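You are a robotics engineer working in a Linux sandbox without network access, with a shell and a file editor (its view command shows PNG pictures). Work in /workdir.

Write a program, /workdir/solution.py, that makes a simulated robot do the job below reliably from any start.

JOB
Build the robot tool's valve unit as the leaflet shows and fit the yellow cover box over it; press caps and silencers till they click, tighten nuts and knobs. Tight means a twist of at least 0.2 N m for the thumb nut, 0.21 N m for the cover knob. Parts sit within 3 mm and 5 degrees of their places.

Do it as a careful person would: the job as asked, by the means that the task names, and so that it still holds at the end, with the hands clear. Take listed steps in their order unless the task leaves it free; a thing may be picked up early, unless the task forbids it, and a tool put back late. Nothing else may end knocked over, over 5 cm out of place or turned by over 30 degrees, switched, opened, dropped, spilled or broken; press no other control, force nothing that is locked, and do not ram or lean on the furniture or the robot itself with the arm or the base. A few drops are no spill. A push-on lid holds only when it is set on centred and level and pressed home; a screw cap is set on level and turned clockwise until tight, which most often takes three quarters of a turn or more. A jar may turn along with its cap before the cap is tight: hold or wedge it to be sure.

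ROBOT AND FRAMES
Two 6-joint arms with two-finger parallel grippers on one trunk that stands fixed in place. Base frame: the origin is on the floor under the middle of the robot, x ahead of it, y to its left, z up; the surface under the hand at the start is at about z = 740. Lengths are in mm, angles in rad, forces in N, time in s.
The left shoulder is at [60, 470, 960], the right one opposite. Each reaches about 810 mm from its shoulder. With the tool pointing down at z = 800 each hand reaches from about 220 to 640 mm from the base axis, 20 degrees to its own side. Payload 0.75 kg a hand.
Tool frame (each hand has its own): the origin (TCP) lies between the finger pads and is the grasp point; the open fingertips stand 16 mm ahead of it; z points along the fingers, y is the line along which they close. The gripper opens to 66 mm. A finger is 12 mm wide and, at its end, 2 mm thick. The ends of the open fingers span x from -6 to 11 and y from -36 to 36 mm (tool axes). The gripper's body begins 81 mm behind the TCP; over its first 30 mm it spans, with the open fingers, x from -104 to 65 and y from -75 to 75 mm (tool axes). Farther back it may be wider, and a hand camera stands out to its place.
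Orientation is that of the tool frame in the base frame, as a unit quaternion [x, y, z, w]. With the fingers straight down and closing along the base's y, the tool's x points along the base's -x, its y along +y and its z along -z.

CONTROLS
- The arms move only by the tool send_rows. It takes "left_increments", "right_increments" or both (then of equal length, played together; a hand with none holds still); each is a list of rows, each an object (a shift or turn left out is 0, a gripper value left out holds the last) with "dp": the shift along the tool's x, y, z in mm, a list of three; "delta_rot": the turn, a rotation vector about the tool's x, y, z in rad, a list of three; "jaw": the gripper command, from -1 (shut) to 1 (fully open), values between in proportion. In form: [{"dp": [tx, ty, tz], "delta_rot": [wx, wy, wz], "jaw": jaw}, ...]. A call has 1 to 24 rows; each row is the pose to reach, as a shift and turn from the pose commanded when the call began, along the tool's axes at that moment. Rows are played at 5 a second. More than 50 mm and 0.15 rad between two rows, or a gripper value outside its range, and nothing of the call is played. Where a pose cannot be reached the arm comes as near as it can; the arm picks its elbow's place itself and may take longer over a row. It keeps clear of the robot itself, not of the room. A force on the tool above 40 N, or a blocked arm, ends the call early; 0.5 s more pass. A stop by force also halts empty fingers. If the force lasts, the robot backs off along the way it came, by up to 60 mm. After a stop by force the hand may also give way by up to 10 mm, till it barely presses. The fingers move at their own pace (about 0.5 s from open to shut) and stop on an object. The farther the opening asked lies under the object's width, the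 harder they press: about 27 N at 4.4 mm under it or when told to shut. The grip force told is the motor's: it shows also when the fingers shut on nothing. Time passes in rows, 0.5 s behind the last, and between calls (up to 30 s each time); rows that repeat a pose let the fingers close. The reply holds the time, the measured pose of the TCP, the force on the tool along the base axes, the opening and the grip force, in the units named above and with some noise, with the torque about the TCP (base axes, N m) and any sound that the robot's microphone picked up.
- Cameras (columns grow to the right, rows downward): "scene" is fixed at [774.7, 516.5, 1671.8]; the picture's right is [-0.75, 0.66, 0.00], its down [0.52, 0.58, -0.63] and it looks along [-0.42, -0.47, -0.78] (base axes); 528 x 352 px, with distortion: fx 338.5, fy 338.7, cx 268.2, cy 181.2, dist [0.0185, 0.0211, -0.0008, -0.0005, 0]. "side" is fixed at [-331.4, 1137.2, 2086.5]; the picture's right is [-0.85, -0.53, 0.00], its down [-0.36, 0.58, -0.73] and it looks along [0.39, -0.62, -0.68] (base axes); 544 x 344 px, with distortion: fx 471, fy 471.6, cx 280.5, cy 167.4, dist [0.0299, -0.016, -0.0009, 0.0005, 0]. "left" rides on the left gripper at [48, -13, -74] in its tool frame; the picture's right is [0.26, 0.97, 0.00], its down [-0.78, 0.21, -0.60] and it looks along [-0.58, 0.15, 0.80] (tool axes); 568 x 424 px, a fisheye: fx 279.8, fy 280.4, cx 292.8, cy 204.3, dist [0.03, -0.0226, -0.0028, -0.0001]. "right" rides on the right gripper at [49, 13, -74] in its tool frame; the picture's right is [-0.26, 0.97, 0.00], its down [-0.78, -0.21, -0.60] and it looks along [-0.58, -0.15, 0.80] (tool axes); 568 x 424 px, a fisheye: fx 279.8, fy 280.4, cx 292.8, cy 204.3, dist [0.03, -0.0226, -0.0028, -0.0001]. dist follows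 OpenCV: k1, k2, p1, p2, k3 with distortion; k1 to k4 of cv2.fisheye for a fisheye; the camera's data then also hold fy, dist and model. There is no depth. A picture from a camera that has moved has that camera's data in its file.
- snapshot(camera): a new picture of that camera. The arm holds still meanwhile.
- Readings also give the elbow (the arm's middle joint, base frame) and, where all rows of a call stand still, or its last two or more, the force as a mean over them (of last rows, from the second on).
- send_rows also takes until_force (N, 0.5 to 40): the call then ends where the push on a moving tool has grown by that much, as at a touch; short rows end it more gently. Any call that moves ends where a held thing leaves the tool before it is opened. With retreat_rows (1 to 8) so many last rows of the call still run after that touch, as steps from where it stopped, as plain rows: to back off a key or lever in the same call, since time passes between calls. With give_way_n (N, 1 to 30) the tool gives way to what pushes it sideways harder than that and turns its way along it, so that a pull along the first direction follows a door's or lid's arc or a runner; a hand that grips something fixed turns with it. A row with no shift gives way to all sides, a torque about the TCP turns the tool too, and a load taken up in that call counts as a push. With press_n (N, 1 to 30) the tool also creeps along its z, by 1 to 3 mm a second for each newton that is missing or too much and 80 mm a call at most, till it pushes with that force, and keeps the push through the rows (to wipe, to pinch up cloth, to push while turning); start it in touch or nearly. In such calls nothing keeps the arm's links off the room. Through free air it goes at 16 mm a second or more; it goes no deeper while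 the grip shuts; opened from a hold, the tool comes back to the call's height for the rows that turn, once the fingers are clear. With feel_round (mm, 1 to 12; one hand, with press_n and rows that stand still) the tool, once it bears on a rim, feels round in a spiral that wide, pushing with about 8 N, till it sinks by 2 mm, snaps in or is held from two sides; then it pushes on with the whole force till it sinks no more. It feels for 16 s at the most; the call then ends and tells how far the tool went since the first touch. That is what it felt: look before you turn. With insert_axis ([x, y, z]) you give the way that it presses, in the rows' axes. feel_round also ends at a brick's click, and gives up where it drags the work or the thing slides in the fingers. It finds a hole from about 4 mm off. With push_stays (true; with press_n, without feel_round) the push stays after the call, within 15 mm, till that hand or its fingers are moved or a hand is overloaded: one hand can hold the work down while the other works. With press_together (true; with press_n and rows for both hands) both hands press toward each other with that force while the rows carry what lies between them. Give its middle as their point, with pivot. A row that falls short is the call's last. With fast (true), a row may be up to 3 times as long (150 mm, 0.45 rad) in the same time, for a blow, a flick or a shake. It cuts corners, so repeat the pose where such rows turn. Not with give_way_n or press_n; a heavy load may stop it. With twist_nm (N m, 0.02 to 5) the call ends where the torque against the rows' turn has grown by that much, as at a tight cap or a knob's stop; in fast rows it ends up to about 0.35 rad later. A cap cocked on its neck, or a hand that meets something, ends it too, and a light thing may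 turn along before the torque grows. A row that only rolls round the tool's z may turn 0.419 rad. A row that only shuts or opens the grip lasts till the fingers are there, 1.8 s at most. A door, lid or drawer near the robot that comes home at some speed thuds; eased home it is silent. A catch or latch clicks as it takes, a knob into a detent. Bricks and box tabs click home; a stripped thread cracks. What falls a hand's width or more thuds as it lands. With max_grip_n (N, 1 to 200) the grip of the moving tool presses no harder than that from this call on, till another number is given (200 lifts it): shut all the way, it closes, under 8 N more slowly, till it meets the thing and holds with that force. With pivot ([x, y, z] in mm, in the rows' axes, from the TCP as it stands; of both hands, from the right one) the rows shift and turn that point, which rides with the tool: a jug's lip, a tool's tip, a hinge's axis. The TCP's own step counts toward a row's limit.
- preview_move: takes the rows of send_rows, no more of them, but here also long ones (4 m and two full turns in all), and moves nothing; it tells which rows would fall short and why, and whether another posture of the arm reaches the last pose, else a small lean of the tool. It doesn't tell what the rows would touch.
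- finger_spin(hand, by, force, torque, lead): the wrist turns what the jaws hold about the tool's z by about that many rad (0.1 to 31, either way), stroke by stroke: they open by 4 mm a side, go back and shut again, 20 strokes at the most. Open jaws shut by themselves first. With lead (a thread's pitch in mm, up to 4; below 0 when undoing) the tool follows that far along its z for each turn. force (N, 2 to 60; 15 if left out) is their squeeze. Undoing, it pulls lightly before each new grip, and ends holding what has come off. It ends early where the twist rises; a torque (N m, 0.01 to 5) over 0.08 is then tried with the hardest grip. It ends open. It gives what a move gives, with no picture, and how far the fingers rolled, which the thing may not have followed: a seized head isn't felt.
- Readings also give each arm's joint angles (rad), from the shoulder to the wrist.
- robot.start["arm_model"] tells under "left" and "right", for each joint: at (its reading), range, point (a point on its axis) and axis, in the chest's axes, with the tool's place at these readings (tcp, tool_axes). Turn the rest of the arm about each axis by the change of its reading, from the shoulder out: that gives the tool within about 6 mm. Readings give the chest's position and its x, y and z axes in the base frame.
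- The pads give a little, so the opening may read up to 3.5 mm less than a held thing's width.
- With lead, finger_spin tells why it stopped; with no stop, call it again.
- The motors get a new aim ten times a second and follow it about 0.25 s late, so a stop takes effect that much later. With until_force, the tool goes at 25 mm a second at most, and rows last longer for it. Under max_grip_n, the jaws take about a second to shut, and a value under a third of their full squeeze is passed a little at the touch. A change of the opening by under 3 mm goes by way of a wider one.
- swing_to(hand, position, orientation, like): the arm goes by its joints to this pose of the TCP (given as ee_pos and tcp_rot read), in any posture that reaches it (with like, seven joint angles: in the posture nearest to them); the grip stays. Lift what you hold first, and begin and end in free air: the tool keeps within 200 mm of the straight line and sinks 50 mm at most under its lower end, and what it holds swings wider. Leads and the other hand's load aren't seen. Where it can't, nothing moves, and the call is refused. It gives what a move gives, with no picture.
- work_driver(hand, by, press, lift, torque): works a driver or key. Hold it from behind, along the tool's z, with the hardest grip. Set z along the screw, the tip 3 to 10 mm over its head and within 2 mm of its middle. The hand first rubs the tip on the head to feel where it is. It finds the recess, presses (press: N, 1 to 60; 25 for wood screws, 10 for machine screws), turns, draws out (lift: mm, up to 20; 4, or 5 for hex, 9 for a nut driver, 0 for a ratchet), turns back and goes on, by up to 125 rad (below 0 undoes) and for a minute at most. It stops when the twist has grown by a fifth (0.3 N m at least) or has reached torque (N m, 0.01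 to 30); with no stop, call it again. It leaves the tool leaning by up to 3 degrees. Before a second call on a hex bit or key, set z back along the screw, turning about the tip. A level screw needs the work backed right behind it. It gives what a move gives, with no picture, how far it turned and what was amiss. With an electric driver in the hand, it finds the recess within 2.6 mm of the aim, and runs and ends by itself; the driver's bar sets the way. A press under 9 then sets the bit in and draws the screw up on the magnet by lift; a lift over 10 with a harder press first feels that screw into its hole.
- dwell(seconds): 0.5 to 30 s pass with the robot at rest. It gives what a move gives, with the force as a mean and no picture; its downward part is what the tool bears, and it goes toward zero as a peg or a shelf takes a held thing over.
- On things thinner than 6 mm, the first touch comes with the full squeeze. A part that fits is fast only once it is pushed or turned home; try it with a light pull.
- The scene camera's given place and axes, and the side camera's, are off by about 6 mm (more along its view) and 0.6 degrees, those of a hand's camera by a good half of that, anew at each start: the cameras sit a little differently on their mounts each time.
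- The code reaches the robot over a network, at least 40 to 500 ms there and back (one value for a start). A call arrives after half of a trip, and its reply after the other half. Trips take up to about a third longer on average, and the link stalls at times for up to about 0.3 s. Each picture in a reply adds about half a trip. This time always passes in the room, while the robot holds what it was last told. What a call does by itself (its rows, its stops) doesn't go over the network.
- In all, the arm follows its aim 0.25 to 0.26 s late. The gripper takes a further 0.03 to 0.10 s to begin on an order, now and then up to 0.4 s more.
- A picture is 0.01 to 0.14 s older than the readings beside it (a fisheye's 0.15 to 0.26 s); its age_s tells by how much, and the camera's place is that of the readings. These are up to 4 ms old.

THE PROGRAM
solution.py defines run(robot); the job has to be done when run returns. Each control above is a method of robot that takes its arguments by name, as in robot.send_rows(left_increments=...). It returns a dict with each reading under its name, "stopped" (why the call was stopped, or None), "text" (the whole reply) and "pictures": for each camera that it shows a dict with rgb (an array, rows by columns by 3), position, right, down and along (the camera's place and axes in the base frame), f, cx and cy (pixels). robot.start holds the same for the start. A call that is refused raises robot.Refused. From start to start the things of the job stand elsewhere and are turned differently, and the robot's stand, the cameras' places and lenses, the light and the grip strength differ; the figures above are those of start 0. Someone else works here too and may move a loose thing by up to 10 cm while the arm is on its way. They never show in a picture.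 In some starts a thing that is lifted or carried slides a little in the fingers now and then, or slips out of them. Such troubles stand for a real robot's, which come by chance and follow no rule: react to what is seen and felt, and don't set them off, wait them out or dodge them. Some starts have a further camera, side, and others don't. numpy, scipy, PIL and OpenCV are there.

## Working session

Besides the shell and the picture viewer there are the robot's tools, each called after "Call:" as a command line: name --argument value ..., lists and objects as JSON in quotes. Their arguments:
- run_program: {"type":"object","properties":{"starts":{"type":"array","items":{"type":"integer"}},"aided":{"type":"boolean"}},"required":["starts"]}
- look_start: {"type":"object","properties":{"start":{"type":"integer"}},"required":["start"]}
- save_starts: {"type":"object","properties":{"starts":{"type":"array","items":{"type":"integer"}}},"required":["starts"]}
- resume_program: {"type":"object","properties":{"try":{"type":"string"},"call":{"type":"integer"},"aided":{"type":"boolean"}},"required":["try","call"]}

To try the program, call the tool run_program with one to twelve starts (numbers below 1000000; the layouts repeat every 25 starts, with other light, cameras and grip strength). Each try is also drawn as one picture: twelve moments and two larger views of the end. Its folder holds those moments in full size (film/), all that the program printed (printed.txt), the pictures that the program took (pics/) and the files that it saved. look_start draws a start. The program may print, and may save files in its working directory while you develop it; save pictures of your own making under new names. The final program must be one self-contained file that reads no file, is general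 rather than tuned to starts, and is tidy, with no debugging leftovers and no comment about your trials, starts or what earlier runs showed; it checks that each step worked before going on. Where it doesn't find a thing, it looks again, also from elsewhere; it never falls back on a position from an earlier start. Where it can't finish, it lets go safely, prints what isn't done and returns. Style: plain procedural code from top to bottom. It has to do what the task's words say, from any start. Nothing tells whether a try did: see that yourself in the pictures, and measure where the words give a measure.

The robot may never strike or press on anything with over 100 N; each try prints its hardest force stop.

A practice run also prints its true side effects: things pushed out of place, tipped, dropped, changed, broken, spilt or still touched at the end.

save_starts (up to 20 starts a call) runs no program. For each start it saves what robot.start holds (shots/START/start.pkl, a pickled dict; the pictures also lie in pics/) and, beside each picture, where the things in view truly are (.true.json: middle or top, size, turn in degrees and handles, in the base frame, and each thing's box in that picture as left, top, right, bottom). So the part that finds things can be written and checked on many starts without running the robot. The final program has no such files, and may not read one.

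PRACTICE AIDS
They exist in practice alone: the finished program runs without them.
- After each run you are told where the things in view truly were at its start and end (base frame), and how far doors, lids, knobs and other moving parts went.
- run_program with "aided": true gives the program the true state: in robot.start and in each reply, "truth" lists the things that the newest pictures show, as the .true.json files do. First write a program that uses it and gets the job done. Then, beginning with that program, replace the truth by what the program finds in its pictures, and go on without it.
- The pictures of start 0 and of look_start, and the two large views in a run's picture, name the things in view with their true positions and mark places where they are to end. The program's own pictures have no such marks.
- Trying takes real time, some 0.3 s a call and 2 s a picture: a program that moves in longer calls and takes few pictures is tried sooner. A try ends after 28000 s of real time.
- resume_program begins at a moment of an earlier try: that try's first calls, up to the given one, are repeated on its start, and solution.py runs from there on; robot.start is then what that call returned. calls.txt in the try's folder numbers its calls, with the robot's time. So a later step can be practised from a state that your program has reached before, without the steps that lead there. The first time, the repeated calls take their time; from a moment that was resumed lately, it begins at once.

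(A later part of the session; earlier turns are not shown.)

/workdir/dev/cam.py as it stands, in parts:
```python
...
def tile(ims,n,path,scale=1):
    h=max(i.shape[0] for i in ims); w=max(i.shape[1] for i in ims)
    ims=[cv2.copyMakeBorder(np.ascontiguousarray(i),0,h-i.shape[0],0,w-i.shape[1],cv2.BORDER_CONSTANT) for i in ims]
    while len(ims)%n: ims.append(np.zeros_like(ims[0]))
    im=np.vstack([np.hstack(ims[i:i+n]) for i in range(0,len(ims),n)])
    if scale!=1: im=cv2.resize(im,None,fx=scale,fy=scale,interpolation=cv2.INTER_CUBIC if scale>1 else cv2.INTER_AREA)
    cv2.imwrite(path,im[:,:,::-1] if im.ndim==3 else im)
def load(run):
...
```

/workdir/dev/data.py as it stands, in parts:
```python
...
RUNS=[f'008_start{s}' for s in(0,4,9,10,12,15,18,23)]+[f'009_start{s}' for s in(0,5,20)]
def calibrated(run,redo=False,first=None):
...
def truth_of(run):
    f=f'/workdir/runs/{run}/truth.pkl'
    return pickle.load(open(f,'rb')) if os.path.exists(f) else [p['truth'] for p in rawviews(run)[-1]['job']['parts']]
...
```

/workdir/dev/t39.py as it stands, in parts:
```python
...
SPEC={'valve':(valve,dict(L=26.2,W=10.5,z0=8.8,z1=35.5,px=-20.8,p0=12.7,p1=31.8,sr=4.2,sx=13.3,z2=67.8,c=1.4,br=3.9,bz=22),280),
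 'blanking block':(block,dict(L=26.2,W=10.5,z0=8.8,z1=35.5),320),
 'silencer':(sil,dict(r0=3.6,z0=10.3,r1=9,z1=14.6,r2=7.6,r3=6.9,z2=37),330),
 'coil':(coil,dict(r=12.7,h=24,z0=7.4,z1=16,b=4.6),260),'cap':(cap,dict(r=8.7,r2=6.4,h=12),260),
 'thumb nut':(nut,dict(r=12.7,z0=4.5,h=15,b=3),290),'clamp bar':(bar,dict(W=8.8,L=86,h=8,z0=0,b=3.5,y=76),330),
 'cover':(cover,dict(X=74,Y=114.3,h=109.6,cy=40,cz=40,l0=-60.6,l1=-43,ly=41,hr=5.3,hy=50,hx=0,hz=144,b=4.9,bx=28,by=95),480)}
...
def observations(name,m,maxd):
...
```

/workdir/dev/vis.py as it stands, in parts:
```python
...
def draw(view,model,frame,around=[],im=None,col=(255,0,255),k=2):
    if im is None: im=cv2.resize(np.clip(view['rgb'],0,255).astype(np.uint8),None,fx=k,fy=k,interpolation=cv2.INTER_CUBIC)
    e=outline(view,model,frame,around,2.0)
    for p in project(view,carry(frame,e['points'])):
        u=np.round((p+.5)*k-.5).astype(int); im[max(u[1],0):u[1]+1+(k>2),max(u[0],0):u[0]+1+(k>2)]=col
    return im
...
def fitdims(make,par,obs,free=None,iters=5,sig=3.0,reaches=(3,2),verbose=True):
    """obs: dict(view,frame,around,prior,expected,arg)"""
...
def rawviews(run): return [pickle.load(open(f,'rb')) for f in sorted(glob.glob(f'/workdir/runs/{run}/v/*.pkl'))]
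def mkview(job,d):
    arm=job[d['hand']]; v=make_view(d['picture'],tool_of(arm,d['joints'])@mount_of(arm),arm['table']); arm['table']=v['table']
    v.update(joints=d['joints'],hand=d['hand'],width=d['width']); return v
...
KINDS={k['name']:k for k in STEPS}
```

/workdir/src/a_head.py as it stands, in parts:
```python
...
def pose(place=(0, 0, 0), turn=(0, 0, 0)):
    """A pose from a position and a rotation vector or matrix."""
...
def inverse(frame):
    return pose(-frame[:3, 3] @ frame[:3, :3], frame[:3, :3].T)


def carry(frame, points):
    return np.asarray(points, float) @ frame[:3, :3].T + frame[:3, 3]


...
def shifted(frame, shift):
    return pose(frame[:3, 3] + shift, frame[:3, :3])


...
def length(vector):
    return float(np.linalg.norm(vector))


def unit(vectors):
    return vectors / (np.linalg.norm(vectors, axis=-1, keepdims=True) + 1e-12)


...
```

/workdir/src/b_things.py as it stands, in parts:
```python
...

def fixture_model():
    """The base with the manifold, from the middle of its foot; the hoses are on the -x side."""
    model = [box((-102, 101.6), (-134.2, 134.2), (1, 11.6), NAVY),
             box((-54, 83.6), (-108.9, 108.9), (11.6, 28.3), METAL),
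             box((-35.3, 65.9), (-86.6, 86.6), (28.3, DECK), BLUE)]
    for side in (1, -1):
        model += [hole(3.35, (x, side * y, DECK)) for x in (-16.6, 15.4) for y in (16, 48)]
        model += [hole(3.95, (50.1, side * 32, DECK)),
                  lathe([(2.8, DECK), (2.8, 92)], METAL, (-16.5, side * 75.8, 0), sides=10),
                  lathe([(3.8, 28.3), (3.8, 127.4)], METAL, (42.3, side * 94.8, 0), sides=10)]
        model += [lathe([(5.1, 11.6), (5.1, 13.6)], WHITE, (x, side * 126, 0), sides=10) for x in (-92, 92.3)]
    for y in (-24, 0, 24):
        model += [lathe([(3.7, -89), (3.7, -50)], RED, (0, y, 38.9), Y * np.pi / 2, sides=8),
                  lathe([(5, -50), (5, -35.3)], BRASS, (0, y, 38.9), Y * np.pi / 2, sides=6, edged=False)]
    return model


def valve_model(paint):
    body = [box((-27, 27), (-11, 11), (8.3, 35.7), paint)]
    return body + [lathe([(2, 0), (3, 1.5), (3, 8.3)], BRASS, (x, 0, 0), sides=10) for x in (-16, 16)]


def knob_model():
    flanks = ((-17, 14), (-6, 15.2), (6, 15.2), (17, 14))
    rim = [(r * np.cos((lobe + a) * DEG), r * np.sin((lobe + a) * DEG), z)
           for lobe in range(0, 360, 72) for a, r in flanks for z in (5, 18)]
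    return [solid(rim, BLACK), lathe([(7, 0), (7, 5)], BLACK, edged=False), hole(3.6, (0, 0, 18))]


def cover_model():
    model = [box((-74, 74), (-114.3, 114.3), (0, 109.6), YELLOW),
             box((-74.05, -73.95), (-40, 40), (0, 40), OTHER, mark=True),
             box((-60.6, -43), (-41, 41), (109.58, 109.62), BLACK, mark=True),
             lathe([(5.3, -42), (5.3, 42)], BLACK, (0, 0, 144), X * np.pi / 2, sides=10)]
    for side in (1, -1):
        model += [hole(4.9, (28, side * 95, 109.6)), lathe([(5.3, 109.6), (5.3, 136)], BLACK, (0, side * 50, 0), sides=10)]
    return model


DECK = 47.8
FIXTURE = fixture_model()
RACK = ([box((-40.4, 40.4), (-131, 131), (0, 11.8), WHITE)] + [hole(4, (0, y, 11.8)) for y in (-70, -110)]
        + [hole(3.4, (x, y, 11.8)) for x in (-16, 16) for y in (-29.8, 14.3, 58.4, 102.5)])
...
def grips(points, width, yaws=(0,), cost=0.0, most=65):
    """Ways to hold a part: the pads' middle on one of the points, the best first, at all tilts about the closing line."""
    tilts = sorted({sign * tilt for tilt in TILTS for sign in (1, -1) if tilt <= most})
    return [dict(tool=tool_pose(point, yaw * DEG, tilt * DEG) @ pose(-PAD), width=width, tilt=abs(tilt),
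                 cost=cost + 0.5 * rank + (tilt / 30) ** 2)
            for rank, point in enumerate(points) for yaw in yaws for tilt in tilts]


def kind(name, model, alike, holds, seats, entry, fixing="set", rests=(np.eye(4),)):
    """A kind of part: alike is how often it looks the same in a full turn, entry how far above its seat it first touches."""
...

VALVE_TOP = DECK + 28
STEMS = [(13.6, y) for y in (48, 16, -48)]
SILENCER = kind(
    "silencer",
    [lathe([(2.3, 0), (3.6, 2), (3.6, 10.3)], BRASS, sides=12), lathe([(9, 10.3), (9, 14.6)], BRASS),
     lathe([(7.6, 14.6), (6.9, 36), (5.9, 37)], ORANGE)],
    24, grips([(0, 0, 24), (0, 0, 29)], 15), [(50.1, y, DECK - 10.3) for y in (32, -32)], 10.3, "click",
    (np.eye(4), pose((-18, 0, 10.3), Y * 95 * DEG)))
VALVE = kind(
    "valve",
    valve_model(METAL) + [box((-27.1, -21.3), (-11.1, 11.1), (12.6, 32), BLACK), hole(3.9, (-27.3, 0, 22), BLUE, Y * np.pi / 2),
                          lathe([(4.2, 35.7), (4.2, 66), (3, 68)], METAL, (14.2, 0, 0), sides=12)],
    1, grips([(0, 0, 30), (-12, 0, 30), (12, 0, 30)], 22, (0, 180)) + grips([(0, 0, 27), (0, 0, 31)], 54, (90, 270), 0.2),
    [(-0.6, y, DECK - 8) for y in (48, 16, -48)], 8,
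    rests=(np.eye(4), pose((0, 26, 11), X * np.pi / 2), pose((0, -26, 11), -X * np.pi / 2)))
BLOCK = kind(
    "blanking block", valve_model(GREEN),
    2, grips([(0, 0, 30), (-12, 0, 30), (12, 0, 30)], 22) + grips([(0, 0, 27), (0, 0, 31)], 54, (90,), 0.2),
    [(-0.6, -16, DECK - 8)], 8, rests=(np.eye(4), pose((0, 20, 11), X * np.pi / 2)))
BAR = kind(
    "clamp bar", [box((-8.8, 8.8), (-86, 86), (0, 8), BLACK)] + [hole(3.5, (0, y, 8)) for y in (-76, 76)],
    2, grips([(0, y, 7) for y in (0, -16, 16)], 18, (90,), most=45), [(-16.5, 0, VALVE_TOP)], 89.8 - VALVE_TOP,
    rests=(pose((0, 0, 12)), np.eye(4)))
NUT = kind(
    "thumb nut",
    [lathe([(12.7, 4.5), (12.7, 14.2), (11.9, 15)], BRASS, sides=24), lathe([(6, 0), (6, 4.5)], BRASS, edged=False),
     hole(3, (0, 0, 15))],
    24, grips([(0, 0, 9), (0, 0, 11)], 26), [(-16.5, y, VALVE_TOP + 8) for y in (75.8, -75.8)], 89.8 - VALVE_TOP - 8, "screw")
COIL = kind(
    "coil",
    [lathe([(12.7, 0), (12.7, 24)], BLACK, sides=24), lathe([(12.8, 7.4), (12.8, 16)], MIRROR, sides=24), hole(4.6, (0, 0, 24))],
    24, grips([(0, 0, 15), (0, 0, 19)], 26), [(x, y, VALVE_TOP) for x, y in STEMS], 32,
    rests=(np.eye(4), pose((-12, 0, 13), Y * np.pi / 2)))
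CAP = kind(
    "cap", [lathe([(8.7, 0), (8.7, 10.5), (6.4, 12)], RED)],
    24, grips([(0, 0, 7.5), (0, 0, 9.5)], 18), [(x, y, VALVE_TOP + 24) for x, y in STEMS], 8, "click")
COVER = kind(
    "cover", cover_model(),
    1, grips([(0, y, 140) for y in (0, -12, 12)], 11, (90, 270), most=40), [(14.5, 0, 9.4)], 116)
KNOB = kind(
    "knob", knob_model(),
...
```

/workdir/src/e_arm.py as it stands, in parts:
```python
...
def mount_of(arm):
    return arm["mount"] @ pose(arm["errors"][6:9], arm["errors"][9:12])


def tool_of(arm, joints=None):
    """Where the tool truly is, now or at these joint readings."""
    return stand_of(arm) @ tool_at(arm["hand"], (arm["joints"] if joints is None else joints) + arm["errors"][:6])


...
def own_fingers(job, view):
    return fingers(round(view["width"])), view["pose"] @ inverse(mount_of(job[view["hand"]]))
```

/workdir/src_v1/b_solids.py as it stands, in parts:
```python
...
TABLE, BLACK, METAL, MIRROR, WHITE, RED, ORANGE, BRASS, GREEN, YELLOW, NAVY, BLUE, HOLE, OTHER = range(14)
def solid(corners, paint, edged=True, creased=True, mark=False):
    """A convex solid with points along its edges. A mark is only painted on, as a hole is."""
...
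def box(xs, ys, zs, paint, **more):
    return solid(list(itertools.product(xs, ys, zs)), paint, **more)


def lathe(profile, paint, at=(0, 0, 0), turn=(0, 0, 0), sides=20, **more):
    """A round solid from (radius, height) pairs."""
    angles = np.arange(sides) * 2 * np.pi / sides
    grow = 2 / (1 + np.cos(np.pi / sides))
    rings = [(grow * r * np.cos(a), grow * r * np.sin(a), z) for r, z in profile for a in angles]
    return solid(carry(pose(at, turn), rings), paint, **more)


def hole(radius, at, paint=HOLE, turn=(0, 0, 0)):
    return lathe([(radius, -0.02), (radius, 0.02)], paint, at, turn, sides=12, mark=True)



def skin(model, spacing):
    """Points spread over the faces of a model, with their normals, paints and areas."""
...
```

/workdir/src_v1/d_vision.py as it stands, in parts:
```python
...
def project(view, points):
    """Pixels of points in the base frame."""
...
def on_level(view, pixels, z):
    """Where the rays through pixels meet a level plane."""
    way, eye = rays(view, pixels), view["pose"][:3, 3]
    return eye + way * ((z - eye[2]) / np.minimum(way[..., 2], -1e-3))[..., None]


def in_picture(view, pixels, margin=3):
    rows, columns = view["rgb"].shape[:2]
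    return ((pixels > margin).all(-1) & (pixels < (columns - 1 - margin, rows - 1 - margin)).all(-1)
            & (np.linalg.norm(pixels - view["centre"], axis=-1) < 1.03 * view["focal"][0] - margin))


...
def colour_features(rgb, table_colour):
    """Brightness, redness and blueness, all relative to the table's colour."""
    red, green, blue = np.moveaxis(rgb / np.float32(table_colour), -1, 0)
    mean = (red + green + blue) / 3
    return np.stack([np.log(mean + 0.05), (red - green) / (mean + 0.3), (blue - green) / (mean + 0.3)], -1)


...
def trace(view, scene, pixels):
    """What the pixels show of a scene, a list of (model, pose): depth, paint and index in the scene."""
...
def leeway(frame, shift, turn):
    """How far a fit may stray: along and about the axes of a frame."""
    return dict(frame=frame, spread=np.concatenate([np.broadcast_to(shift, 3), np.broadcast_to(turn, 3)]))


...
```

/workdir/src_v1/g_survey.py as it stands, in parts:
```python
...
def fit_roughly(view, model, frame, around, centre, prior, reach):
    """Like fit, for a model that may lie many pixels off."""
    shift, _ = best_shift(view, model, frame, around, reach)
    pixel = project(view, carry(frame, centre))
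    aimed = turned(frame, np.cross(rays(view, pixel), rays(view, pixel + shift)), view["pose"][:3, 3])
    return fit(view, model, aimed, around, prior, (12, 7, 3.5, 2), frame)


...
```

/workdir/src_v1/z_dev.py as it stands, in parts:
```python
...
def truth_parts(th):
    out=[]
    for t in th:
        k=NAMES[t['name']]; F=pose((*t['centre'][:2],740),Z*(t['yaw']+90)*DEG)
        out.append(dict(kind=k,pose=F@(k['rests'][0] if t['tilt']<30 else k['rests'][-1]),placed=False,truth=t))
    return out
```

```bash
cd /workdir && cat > dev/t40.py <<'E'
exec(open('/workdir/dev/data.py').read())
def fixture(p,a=None):
    D=47.8
    m=[box((p['a0'],p['a1']),(-p['ay'],p['ay']),(p['z0'],p['z1']),NAVY),box((p['b0'],p['b1']),(-p['by'],p['by']),(p['z1'],p['z2']),METAL),box((p['c0'],p['c1']),(-p['cy'],p['cy']),(p['z2'],p['z3']),BLUE)]
    for s in(1,-1):
        m+=[hole(p['hr'],(x,s*y,D+.3)) for x in(p['h0'],p['h1']) for y in(16,48)]
        m+=[hole(p['sr'],(p['sx'],s*p['sy'],D+.3)),lathe([(p['nr'],D),(p['nr'],p['nz']-1),(p['nr']-1,p['nz'])],METAL,(p['nx'],s*p['ny'],0),sides=10),lathe([(p['kr'],p['z2']),(p['kr'],p['kz']-1),(p['kr']-1,p['kz'])],METAL,(p['kx'],s*p['ky'],0),sides=10)]
        m+=[lathe([(p['wr'],p['z1']),(p['wr'],p['wz'])],WHITE,(x,s*p['wy'],0),sides=10) for x in(p['w0'],p['w1'])]
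    for y in(-24,0,24): m+=[lathe([(p['tr'],-89),(p['tr'],-50)],RED,(0,y,p['tz']),Y*np.pi/2,sides=8),lathe([(5,-50),(5,-35.3)],BRASS,(0,y,p['tz']),Y*np.pi/2,sides=6,edged=False)]
    return m
par=dict(a0=-102,a1=101.6,ay=134.2,z0=1,z1=11.6,b0=-54,b1=83.6,by=108.9,z2=28.3,c0=-35.3,c1=65.9,cy=86.6,z3=47.5,hr=3.35,h0=-16.6,h1=15.4,sr=3.95,sx=50.1,sy=32,nr=2.8,nz=92,nx=-16.5,ny=75.8,kr=3.8,kz=127.4,kx=42.3,ky=94.8,wr=5.1,wz=13.6,wy=126,w0=-92,w1=92.3,tr=3.7,tz=38.9)
obs=[]
for run in RUNS:
    job=calibrated(run)
    for n,d in enumerate(rawviews(run)):
        C=tool_of(job[d['hand']],d['joints'])@mount_of(job[d['hand']]); dist=length(C[:3,3]-job['fixture'][:3,3])
        if dist>350 or sum(p.get('placed',0) for p in d['job'].get('parts',[]))>2: continue
        v=mkview(job,d); ar=[own_fingers(job,v)]; held=d['job'][d['hand']].get('held')
        if held: ar.append((KINDS[held['kind']]['model'],ar[0][1]@held['in_hand']))
        ar+=[(KINDS[p['kind']]['model'],job['fixture']@inverse(d['job']['fixture'])@p['pose']) for p in d['job'].get('parts',[]) if p.get('placed')]
        pr=leeway(pose(C[:3,3]),1.5,.4*DEG); r=fit_roughly(v,FIXTURE,job['fixture'],ar,(0,0,40),pr,12)
        if r['share']>.55 and r['count']>200: obs.append(dict(view=v,frame=r['pose'],expected=job['fixture'],prior=pr,around=ar,d=dist))
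obs.sort(key=lambda o:o['d']); obs=obs[:60]; print(len(obs),[int(o['d']) for o in obs])
par=fitdims(fixture,par,obs,free=[k for k in par if k not in('h0',)],iters=4)
m=fixture(par); tile([draw(o['view'],m,o['frame'],o['around'],k=1) for o in obs[:36:6]],3,'tmp/a.png')
E
time python dev/t40.py
```

```text
60 [137, 144, 148, 152, 154, 154, 158, 164, 166, 168, 169, 173, 175, 175, 175, 177, 183, 184, 187, 195, 196, 197, 204, 233, 237, 241, 255, 264, 266, 267, 273, 279, 283, 285, 286, 287, 289, 291, 292, 295, 297, 299, 300, 300, 300, 301, 301, 301, 302, 303, 303, 304, 305, 305, 305, 306, 306, 307, 307, 307]
0 60 rms 0.23 share 0.72 step 0.29
1 60 rms 0.21 share 0.73 step 0.19
2 60 rms 0.20 share 0.74 step 0.14
3 60 rms 0.19 share 0.74 step 0.18
{'a0': -102.11, 'a1': 101.77, 'ay': 134.46, 'z0': 1.22, 'z1': 11.25, 'b0': -53.75, 'b1': 83.5, 'by': 109.35, 'z2': 28.44, 'c0': -35.44, 'c1': 66.15, 'cy': 86.74, 'z3': 47.93, 'hr': 3.74, 'h0': -16.6, 'h1': 15.38, 'sr': 4.3, 'sx': 50.21, 'sy': 31.9, 'nr': 2.86, 'nz': 92.48, 'nx': -16.54, 'ny': 75.92, 'kr': 3.83, 'kz': 127.8, 'kx': 42.36, 'ky': 94.92, 'wr': 5.18, 'wz': 13.62, 'wy': 126.37, 'w0': -91.74, 'w1': 92.93, 'tr': 3.72, 'tz': 38.55}
sd {'a0': 0.08, 'a1': 0.11, 'ay': 0.1, 'z0': 0.16, 'z1': 0.09, 'b0': 0.06, 'b1': 0.25, 'by': 0.09, 'z2': 0.1, 'c0': 0.04, 'c1': 0.07, 'cy': 0.06, 'z3': 0.06, 'hr': 0.02, 'h1': 0.05, 'sr': 0.06, 'sx': 0.11, 'sy': 0.09, 'nr': 0.03, 'nz': 0.22, 'nx': 0.05, 'ny': 0.09, 'kr': 0.02, 'kz': 0.2, 'kx': 0.07, 'ky': 0.08, 'wr': 0.08, 'wz': 0.36, 'wy': 0.16, 'w0': 0.16, 'w1': 0.2, 'tr': 0.02, 'tz': 0.08}
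real	0m39.803s
user	0m38.800s
sys	0m1.191s
```

View /workdir/tmp/a.png

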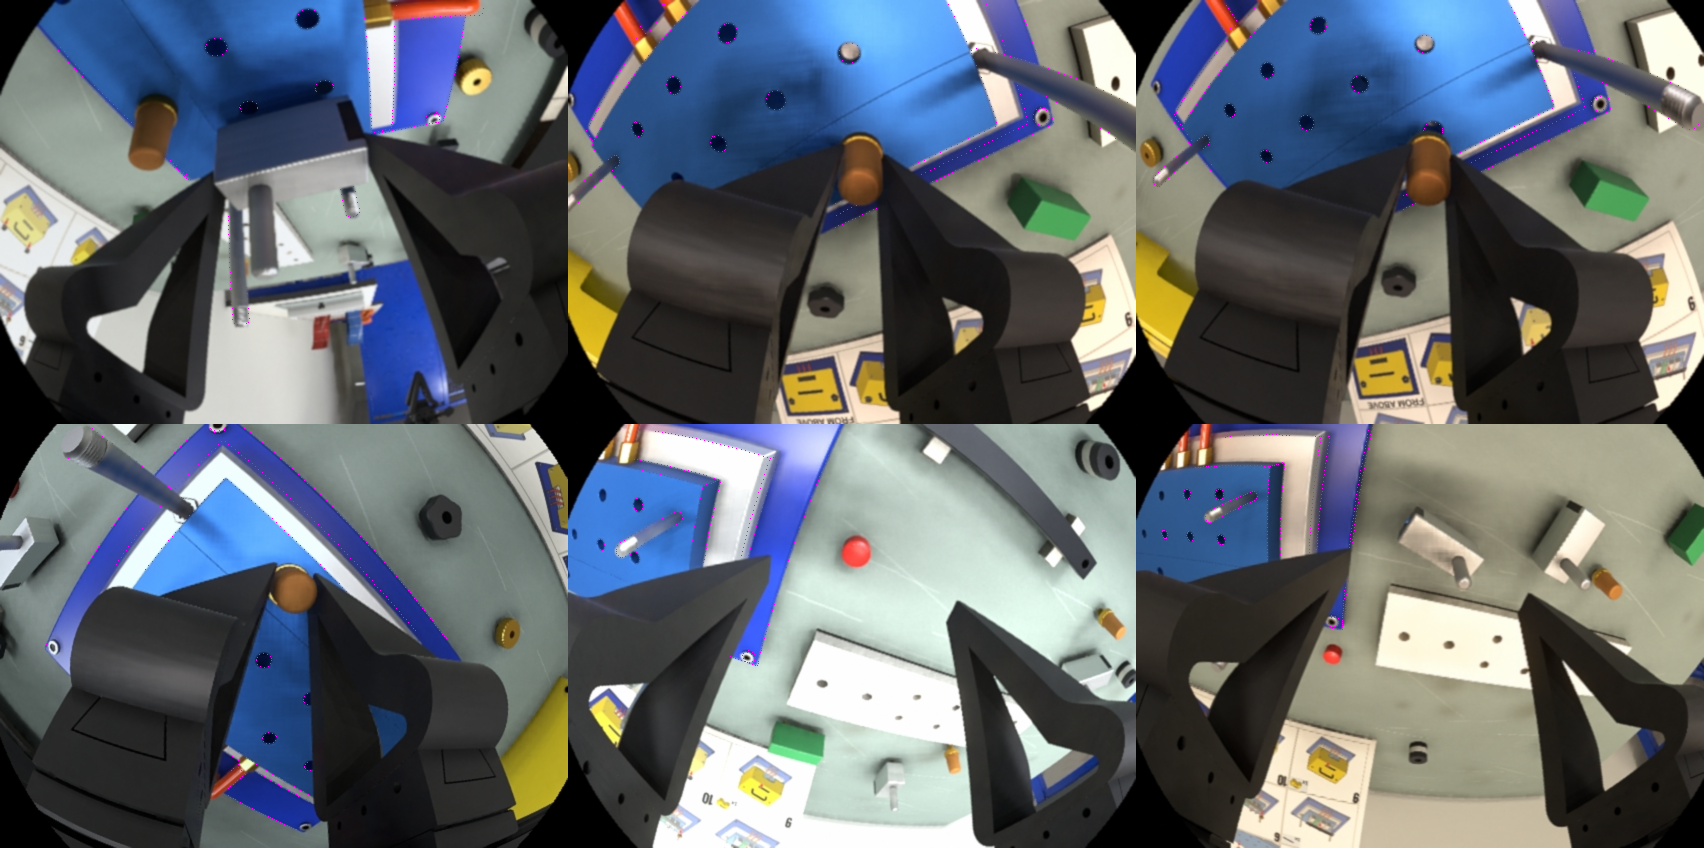

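```bash
cd /workdir && python - <<'E'
p='/workdir/src/b_solids.py'; s=open(p).read()
s=s.replace('''def lathe(profile''','''def rounded(xs, ys, zs, radius, paint):
    """A box with rounded upright and upper edges."""
    ways = unit(np.array([way for way in itertools.product((0, 1), repeat=3) if any(way)]))
    corners = [np.array([x, y, zs[1]]) + np.sign([x, y, 1]) * radius * (ways - 1) for x in xs for y in ys]
    corners = np.concatenate(corners)
    return solid(np.concatenate([corners, corners * (1, 1, 0) + (0, 0, zs[0])]), paint)


def lathe(profile''').replace("sides=12, mark=True)\n\n\n\n","sides=12, mark=True)\n\n\n")
open(p,'w').write(s)
E
cat > dev/t41.py <<'E'
exec(open('/workdir/dev/t39.py').read().split("if __name__")[0])
def cover(p,a=None):
    m=[rounded((-p['X'],p['X']),(-p['Y'],p['Y']),(0,p['h']),R,YELLOW),box((-p['X']-.05,-p['X']+.05),(-p['cy'],p['cy']),(0,p['cz']),OTHER,mark=True),
       box((p['l0'],p['l1']),(-p['ly'],p['ly']),(p['h']-.02,p['h']+.02),BLACK,mark=True),lathe([(p['hr'],-p['hy']+8),(p['hr'],p['hy']-8)],BLACK,(p['hx'],0,p['hz']),X*np.pi/2,sides=10)]
    return m+[hole(p['b'],(p['bx'],s*p['by'],p['h'])) for s in(1,-1)]+[lathe([(p['hr'],p['h']),(p['hr'],p['hz']-8)],BLACK,(p['hx'],s*p['hy'],0),sides=10) for s in(1,-1)]
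for R in map(float,sys.argv[1:]):
    par=dict(SPEC['cover'][1],X=73.2+R*.3,Y=113.3+R*.3,h=108.5+R*.3); obs=observations('cover',cover(par),480)
    par=fitdims(cover,par,obs,iters=5,verbose=False); print(R,'rms',np.mean([np.sqrt((o['r']['weight']*o['r']['miss']**2).sum()/o['r']['weight'].sum()) for o in obs]),'share',np.mean([o['r']['share'] for o in obs]),flush=True)
m=cover(par); tile([draw(o['view'],m,o['frame'],o['around'],k=1) for o in obs[:12:2]],3,'tmp/a.png')
E
(python dev/t41.py 1.5 > tmp/o1.txt 2>&1 &) ; python dev/t41.py 4; sleep 5; cat tmp/o1.txt
```

```text
{'X': 74.56, 'Y': 114.66, 'h': 108.38, 'cy': 41.51, 'cz': 39.54, 'l0': -60.64, 'l1': -43.26, 'ly': 39.63, 'hr': 5.45, 'hy': 49.86, 'hx': -0.16, 'hz': 142.46, 'b': 5.22, 'bx': 29.79, 'by': 94.92}
sd {'X': 0.08, 'Y': 0.11, 'h': 0.13, 'cy': 0.14, 'cz': 0.16, 'l0': 0.14, 'l1': 0.13, 'ly': 0.18, 'hr': 0.05, 'hy': 0.14, 'hx': 0.11, 'hz': 0.15, 'b': 0.16, 'bx': 0.24, 'by': 0.25}
4.0 rms 0.16677495709660933 share 0.8595733170842202
{'X': 73.66, 'Y': 113.74, 'h': 108.55, 'cy': 41.41, 'cz': 39.48, 'l0': -60.58, 'l1': -43.1, 'ly': 39.81, 'hr': 5.44, 'hy': 49.8, 'hx': -0.2, 'hz': 142.86, 'b': 5.18, 'bx': 29.71, 'by': 94.67}
sd {'X': 0.08, 'Y': 0.11, 'h': 0.13, 'cy': 0.16, 'cz': 0.17, 'l0': 0.16, 'l1': 0.13, 'ly': 0.24, 'hr': 0.05, 'hy': 0.15, 'hx': 0.11, 'hz': 0.16, 'b': 0.17, 'bx': 0.24, 'by': 0.27}
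1.5 rms 0.17980339726826275 share 0.8552408802251761
```

View /workdir/tmp/a.png

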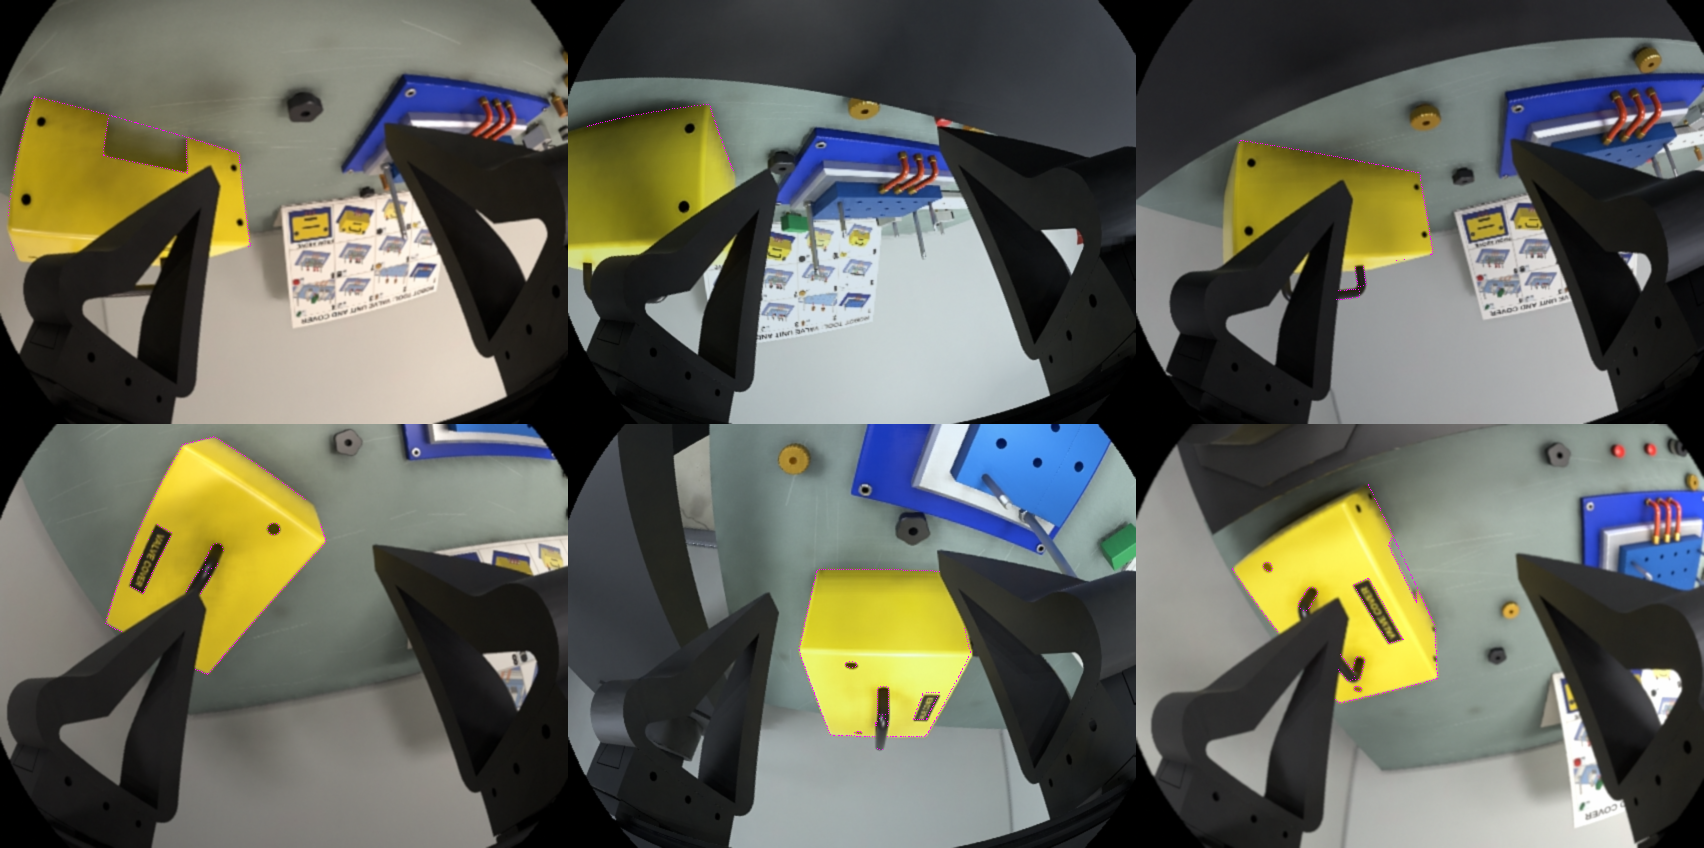

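```bash
cd /workdir && python - <<'E'
p='/workdir/src/b_things.py'; s=open(p).read()
a=s.index('def fixture_model'); b=s.index('def knob_model')
s=s[:a]+'''def fixture_model():
    """The base with the manifold, from the middle of its foot; the hoses are on the -x side."""
    model = [box((-102.1, 101.8), (-134.5, 134.5), (1, 11.3), NAVY),
             box((-53.8, 83.5), (-109.3, 109.3), (11.3, 28.4), METAL),
             box((-35.4, 66.1), (-86.7, 86.7), (28.4, DECK), BLUE)]
    for side in (1, -1):
        model += [hole(3.75, (x, side * y, DECK)) for x in (-16.6, 15.4) for y in (16, 48)]
        model += [hole(4.3, (50.3, side * 32, DECK)),
                  lathe([(2.9, DECK), (2.9, 91.4), (1.9, 92.4)], METAL, (-16.6, side * 76, 0), sides=10),
                  lathe([(3.8, 28.4), (3.8, 126.8), (2.8, 127.8)], METAL, (42.4, side * 95, 0), sides=10)]
        model += [lathe([(5.2, 11.3), (5.2, 13.6)], WHITE, (x, side * 126.4, 0), sides=10) for x in (-91.7, 92.9)]
    for y in (-24, 0, 24):
        model += [lathe([(3.7, -89), (3.7, -50)], RED, (0, y, 38.6), Y * np.pi / 2, sides=8),
                  lathe([(5, -50), (5, -35.4)], BRASS, (0, y, 38.6), Y * np.pi / 2, sides=6, edged=False)]
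    return model


def block_model(paint):
    body = [box((-26.5, 26.5), (-10.65, 10.65), (8.7, 35.5), paint)]
    return body + [lathe([(2, 0), (3, 1.5), (3, 8.7)], BRASS, (x, 0, 0), sides=10) for x in (-16, 16)]


def valve_model():
    return (block_model(METAL) + [box((-26.5, -20.9), (y - 0.04, y + 0.04), (12.6, 31.8), BLACK, mark=True) for y in (-10.65, 10.65)]
            + [box((-26.54, -26.46), (-10.65, 10.65), (12.6, 31.8), BLACK, mark=True), hole(4, (-26.8, 0, 22), BLUE, Y * np.pi / 2),
               lathe([(4.3, 35.5), (4.3, 66.7), (2.9, 68.1)], METAL, (STEM, 0, 0), sides=16)])


'''+s[b:]
a=s.index('def cover_model'); b=s.index('DECK = ')
s=s[:a]+'''def cover_model():
    model = [rounded((-74.6, 74.6), (-114.7, 114.7), (0, 108.4), 4, YELLOW),
             box((-74.65, -74.55), (-41.5, 41.5), (0, 39.5), OTHER, mark=True),
             box((-60.6, -43.3), (-39.7, 39.7), (108.38, 108.42), BLACK, mark=True),
             lathe([(5.45, -42), (5.45, 42)], BLACK, (0, 0, 142.5), X * np.pi / 2, sides=10)]
    for side in (1, -1):
        model += [hole(5.2, (29.9, side * 95, 108.4)), lathe([(5.45, 108.4), (5.45, 134.5)], BLACK, (0, side * 50, 0), sides=10)]
    return model


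'''+s[b:]
s=s.replace("DECK = 47.8","DECK, STEM = 48.0, 13.2")
a=s.index('VALVE_TOP = DECK')
s=s[:a]+'''VALVE_TOP = DECK + 28
STEMS = [(STEM - 0.6, y) for y in (48, 16, -48)]
SILENCER = kind(
    "silencer",
    [lathe([(2.2, 0), (3.4, 2), (3.4, 10.5)], BRASS, sides=12), lathe([(8.85, 10.5), (8.85, 15.2)], BRASS),
     lathe([(7.7, 15.2), (6.9, 36), (5.9, 37)], ORANGE)],
    24, grips([(0, 0, 24), (0, 0, 29)], 15), [(50.3, y, DECK - 10) for y in (32, -32)], 10, "click",
    (np.eye(4), pose((-18, 0, 10.3), Y * 95 * DEG)))
VALVE = kind(
    "valve", valve_model(),
    1, grips([(0, 0, 30), (-12, 0, 30), (12, 0, 30)], 22, (0, 180)) + grips([(0, 0, 27), (0, 0, 31)], 54, (90, 270), 0.2),
    [(-0.6, y, DECK - 8) for y in (48, 16, -48)], 8,
    rests=(np.eye(4), pose((0, 26, 11), X * np.pi / 2), pose((0, -26, 11), -X * np.pi / 2)))
BLOCK = kind(
    "blanking block", block_model(GREEN),
    2, grips([(0, 0, 30), (-12, 0, 30), (12, 0, 30)], 22) + grips([(0, 0, 27), (0, 0, 31)], 54, (90,), 0.2),
    [(-0.6, -16, DECK - 8)], 8, rests=(np.eye(4), pose((0, 20, 11), X * np.pi / 2)))
BAR = kind(
    "clamp bar", [box((-8.85, 8.85), (-85.6, 85.6), (0.8, 8), BLACK)] + [hole(3.55, (0, y, 8)) for y in (-76, 76)],
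    2, grips([(0, y, 7) for y in (0, -16, 16)], 18, (90,), most=45), [(-16.6, 0, VALVE_TOP)], 92.4 - VALVE_TOP,
    rests=(pose((0, 0, 12)), np.eye(4)))
NUT = kind(
    "thumb nut",
    [lathe([(12.7, 4.6), (12.7, 14.2), (11.9, 15)], BRASS, sides=24), lathe([(6, 0), (6, 4.6)], BRASS, edged=False),
     hole(2.9, (0, 0, 15))],
    24, grips([(-2, 0, 9), (-2, 0, 11)], 26), [(-16.6, y, VALVE_TOP + 8) for y in (76, -76)], 92.4 - VALVE_TOP - 8, "screw")
COIL = kind(
    "coil",
    [lathe([(12.8, 0), (12.8, 24)], BLACK, sides=24), lathe([(12.9, 7.4), (12.9, 16)], MIRROR, sides=24), hole(4.65, (0, 0, 24))],
    24, grips([(0, 0, 15), (0, 0, 19)], 26), [(x, y, VALVE_TOP) for x, y in STEMS], 32,
    rests=(np.eye(4), pose((-12, 0, 13), Y * np.pi / 2)))
CAP = kind(
    "cap", [lathe([(8.55, 0), (8.55, 10.5), (6.4, 12)], RED)],
    24, grips([(0, 0, 8), (0, 0, 10)], 18), [(x, y, VALVE_TOP + 24) for x, y in STEMS], 8, "click")
COVER = kind(
    "cover", cover_model(),
    1, grips([(0, y, 139) for y in (0, -12, 12)], 11, (90, 270), most=40), [(12.5, 0, 12)], 116)
KNOB = kind(
    "knob", knob_model(),
    20, grips([(-2, 0, 10.5), (-2, 0, 13)], 30), [(42.4, y, 120.5) for y in (95, -95)], 7.3, "screw")
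STEPS = (SILENCER, VALVE, BLOCK, BAR, NUT, COIL, CAP, COVER, KNOB)
'''
open(p,'w').write(s)
E
cat > dev/t42.py <<'E'
exec(open('/workdir/dev/data.py').read())
rng=np.random.default_rng(0); OUT=[]
for run in RUNS:
    job=calibrated(run); P=truth_parts(truth_of(run)); off=np.r_[job['fixture'][:2,3]-np.round((job['fixture'][:2,3]-(33,0))/50)*50-(33,0),0]
    for n,d in enumerate(rawviews(run)):
        v=mkview(job,d); fing=own_fingers(job,v); scene=[fing]; bad=[]
        r=fit_roughly(v,FIXTURE,job['fixture'],[fing],(0,0,40),leeway(pose(v['pose'][:3,3]),2,.5*DEG),9)
        scene.append((FIXTURE,r['pose'])); good=[True,r['share']>.55]; names=['fingers','fixture']
        todo=[(RACK,job['fixture']@pose((93.5,300,0)),'rack',(0,0,10),False)]; held=d['job'][d['hand']].get('held')
        for i,p in enumerate(P):
            q=d['job']['parts'][i] if 'parts' in d['job'] else {}
            if p['truth']['tilt']>3: continue
            F=shifted(p['pose'],off)
            if 'in_hand' in q: F=fing[1]@q['in_hand'] if q is held or (held and np.allclose(q['in_hand'],held['in_hand'])) else shifted(job['fixture']@inverse(d['job']['fixture'])@q['pose'],Z*2*q['placed'])
            todo.append((p['kind']['model'],F,p['kind']['name'],p['kind']['middle'],True))
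        for m,F,name,c,_ in todo:
            dist=length(carry(F,c)-v['pose'][:3,3])
            if not in_picture(v,project(v,carry(F,c)),-60): continue
            r=fit_roughly(v,m,F,scene[:2],c,leeway(F,(4,4,1),np.array([.5,.5,2])*DEG),9) if dist<480 else dict(share=0,pose=F)
            scene.append((m,r['pose'])); good.append(r['share']>.5); names.append(name)
        px=np.mgrid[0:424:2,0:568:2].reshape(2,-1).T[:,::-1].astype(float)
        dep,paint,own=trace(v,scene,px); code=(paint+20*(own+1)).reshape(212,284).astype(np.float32)
        k=np.ones((3,3),np.uint8); inner=(cv2.dilate(code,k)==cv2.erode(code,k)).ravel()&in_picture(v,px,6)
        k=np.ones((7,7),np.uint8); deep=(cv2.dilate(code,k)==cv2.erode(code,k)).ravel()
        T=on_level(v,px,740); f=colour_features(v['rgb'],v['table'])[::2,::2].reshape(-1,3)
        tab=(own<0)&(paint==TABLE)&inner&(T[:,0]>230)&(T[:,0]<job['fixture'][0,3]+215)&(abs(T[:,1])<560)&(np.linalg.norm(T-v['pose'][:3,3],axis=1)<450)
        i=rng.permutation(np.nonzero(tab)[0])[:1500]; OUT.append((run,n,'table',TABLE,f[i],v['table']))
        for o,(g,name) in enumerate(zip(good,names)):
            for pt in np.unique(paint[own==o]) if g else ():
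                i=rng.permutation(np.nonzero((own==o)&(paint==pt)&(deep if o==0 else inner))[0])[:150]
                if len(i): OUT.append((run,n,name,pt,f[i],v['table']))
    print(run,flush=True)
pickle.dump(OUT,open('tmp/colours.pkl','wb'))
E
time python dev/t42.py
```

```text
008_start0
008_start4
008_start9
008_start10
008_start12
008_start15
008_start18
008_start23
009_start0
009_start5
009_start20
real	3m1.010s
user	3m26.039s
sys	0m0.640s
```

```bash
cd /workdir && cat > dev/t43.py <<'E'
exec(open('/workdir/dev/data.py').read())
O=pickle.load(open('tmp/colours.pkl','rb')); N='TABLE BLACK METAL MIRROR WHITE RED ORANGE BRASS GREEN YELLOW NAVY BLUE HOLE OTHER'.split()
G={}
for run,n,name,pt,f,t in O: G.setdefault((N[pt],name),[]).append(f)
ims=[]
for k in sorted(G):
    f=np.vstack(G[k])
    if len(f)<150: continue
    print(k,len(f),np.percentile(f,[5,25,50,75,95],axis=0).T.round(2).tolist())
for run in RUNS:
    w=np.vstack([f for r,n,name,pt,f,t in O if r==run and name=='rack' and pt==WHITE]); b=np.vstack([f for r,n,name,pt,f,t in O if r==run and name=='fingers'])
    print(run,np.median([t for r,*_,t in O if r==run],0),np.median(w,0),np.median(b,0))
E
python dev/t43.py
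```

```text
('BLACK', 'clamp bar') 18319 [[-1.48, -1.08, -0.92, -0.72, -0.51], [0.01, 0.02, 0.03, 0.04, 0.05], [0.03, 0.05, 0.06, 0.07, 0.09]]
('BLACK', 'coil') 12419 [[-1.5, -1.01, -0.71, -0.52, -0.25], [-0.0, 0.03, 0.05, 0.06, 0.08], [0.0, 0.02, 0.03, 0.05, 0.07]]
('BLACK', 'cover') 4637 [[-1.31, -1.11, -0.87, -0.47, -0.11], [0.06, 0.08, 0.11, 0.14, 0.18], [-0.49, -0.37, -0.18, -0.03, 0.03]]
('BLACK', 'fingers') 57600 [[-2.93, -1.54, -1.29, -1.03, 0.19], [-0.0, 0.02, 0.04, 0.05, 0.07], [-0.03, -0.0, 0.01, 0.03, 0.06]]
('BLACK', 'knob') 7100 [[-1.41, -1.06, -0.78, -0.66, -0.45], [-0.0, 0.02, 0.05, 0.06, 0.08], [-0.01, 0.02, 0.03, 0.04, 0.05]]
('BLACK', 'valve') 2522 [[-1.63, -1.35, -1.22, -1.12, -1.01], [-0.04, -0.0, 0.01, 0.04, 0.08], [-0.01, 0.02, 0.05, 0.12, 0.22]]
('BLUE', 'fixture') 37582 [[-0.74, -0.33, -0.14, 0.05, 0.26], [-0.34, -0.32, -0.3, -0.28, -0.16], [0.35, 0.49, 0.54, 0.56, 0.59]]
('BRASS', 'fixture') 8001 [[-0.83, -0.39, -0.11, 0.13, 0.42], [0.08, 0.23, 0.29, 0.33, 0.57], [-0.49, -0.44, -0.39, -0.32, -0.02]]
('BRASS', 'silencer') 644 [[-1.85, -1.47, -0.94, -0.55, -0.21], [-0.02, 0.07, 0.15, 0.21, 0.26], [-0.43, -0.35, -0.28, -0.19, -0.1]]
('BRASS', 'thumb nut') 8350 [[-0.85, -0.42, -0.1, 0.23, 0.5], [0.04, 0.18, 0.25, 0.31, 0.34], [-0.51, -0.47, -0.44, -0.38, -0.18]]
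('GREEN', 'blanking block') 16680 [[-1.09, -0.75, -0.38, -0.15, 0.0], [-0.55, -0.49, -0.44, -0.37, -0.28], [-0.39, -0.34, -0.3, -0.27, -0.2]]
('HOLE', 'clamp bar') 221 [[-2.66, -2.26, -1.35, -0.57, 0.13], [-0.24, -0.01, 0.0, 0.01, 0.07], [-0.02, 0.0, 0.01, 0.03, 0.47]]
('HOLE', 'coil') 651 [[-2.83, -2.7, -2.48, -2.2, -1.57], [-0.01, 0.0, 0.01, 0.02, 0.04], [-0.02, -0.0, 0.01, 0.01, 0.03]]
('HOLE', 'fixture') 3250 [[-1.82, -1.54, -1.32, -1.06, 0.12], [-0.26, -0.22, -0.17, -0.1, 0.07], [0.03, 0.39, 0.57, 0.63, 0.7]]
('METAL', 'fixture') 37683 [[-0.11, 0.18, 0.38, 0.54, 0.69], [0.01, 0.05, 0.07, 0.08, 0.09], [0.02, 0.04, 0.05, 0.07, 0.15]]
('METAL', 'valve') 21775 [[-0.27, 0.12, 0.32, 0.49, 0.7], [0.03, 0.06, 0.07, 0.08, 0.09], [0.02, 0.02, 0.04, 0.05, 0.07]]
('MIRROR', 'coil') 1428 [[-0.65, -0.41, -0.26, -0.11, 0.13], [0.01, 0.02, 0.04, 0.05, 0.06], [-0.03, -0.01, 0.01, 0.02, 0.08]]
('MIRROR', 'fixture') 23283 [[-0.66, -0.45, -0.31, -0.07, 0.43], [-0.07, -0.02, 0.02, 0.04, 0.08], [0.05, 0.13, 0.19, 0.28, 0.39]]
('MIRROR', 'valve') 22106 [[-0.67, -0.32, -0.2, -0.1, 0.03], [-0.08, -0.01, 0.0, 0.03, 0.05], [-0.01, 0.0, 0.02, 0.06, 0.29]]
('NAVY', 'fixture') 44111 [[-0.78, -0.43, -0.31, -0.18, 0.08], [-0.17, -0.13, -0.09, -0.03, 0.05], [0.35, 0.61, 0.78, 0.88, 0.95]]
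('ORANGE', 'silencer') 8446 [[-1.13, -0.68, -0.43, -0.17, 0.08], [0.24, 0.33, 0.38, 0.42, 0.45], [-0.32, -0.29, -0.27, -0.21, -0.15]]
('OTHER', 'cover') 2953 [[-0.8, -0.67, -0.48, -0.25, -0.06], [0.02, 0.03, 0.05, 0.08, 0.1], [-0.61, -0.45, -0.26, -0.13, -0.08]]
('RED', 'cap') 9180 [[-1.01, -0.44, -0.14, 0.0, 0.18], [0.57, 0.76, 0.88, 1.02, 1.19], [-0.04, -0.03, -0.02, -0.0, 0.02]]
('RED', 'fixture') 11981 [[-0.46, -0.19, -0.07, 0.06, 0.23], [0.5, 0.73, 0.88, 0.97, 1.04], [-0.27, -0.23, -0.18, -0.12, -0.05]]
('TABLE', 'table') 562500 [[-0.31, -0.04, 0.05, 0.12, 0.23], [-0.01, -0.0, 0.0, 0.01, 0.02], [-0.02, -0.0, 0.0, 0.01, 0.02]]
('WHITE', 'fixture') 1259 [[-1.92, -0.76, -0.19, 0.13, 0.38], [0.03, 0.05, 0.07, 0.08, 0.12], [-0.06, -0.01, 0.03, 0.07, 0.16]]
('WHITE', 'rack') 21014 [[0.07, 0.42, 0.54, 0.63, 0.72], [-0.0, 0.04, 0.06, 0.08, 0.09], [-0.0, 0.02, 0.04, 0.05, 0.09]]
('YELLOW', 'cover') 12976 [[-0.28, -0.03, 0.1, 0.24, 0.43], [0.12, 0.17, 0.19, 0.2, 0.22], [-0.81, -0.77, -0.73, -0.67, -0.52]]
008_start0 [177.46 194.45 185.09] [0.3  0.08 0.04] [-1.17  0.04  0.01]
008_start4 [137.97 142.56 128.44] [0.57 0.05 0.02] [-1.34  0.03  0.01]
008_start9 [138.59 143.22 136.94] [0.55 0.04 0.02] [-1.26  0.04  0.02]
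008_start10 [139.73 152.2  142.64] [0.53 0.09 0.05] [-1.33  0.04  0.01]
008_start12 [151.25 160.01 150.58] [0.48 0.05 0.05] [-1.27  0.03  0.01]
008_start15 [151.19 150.84 128.01] [0.51 0.   0.08] [-1.36  0.03 -0.  ]
008_start18 [126.37 122.61 106.92] [0.64 0.07 0.01] [-1.26  0.05  0.  ]
008_start23 [129.21 138.06 126.73] [0.59 0.06 0.02] [-1.37  0.04  0.01]
009_start0 [153.82 169.17 160.12] [0.43 0.08 0.04] [-1.19  0.03  0.02]
009_start5 [142.97 142.35 124.83] [ 0.64 -0.    0.04] [-1.4   0.04  0.  ]
009_start20 [118.67 130.96 125.62] [0.67 0.06 0.03] [-1.27  0.03  0.01]
```

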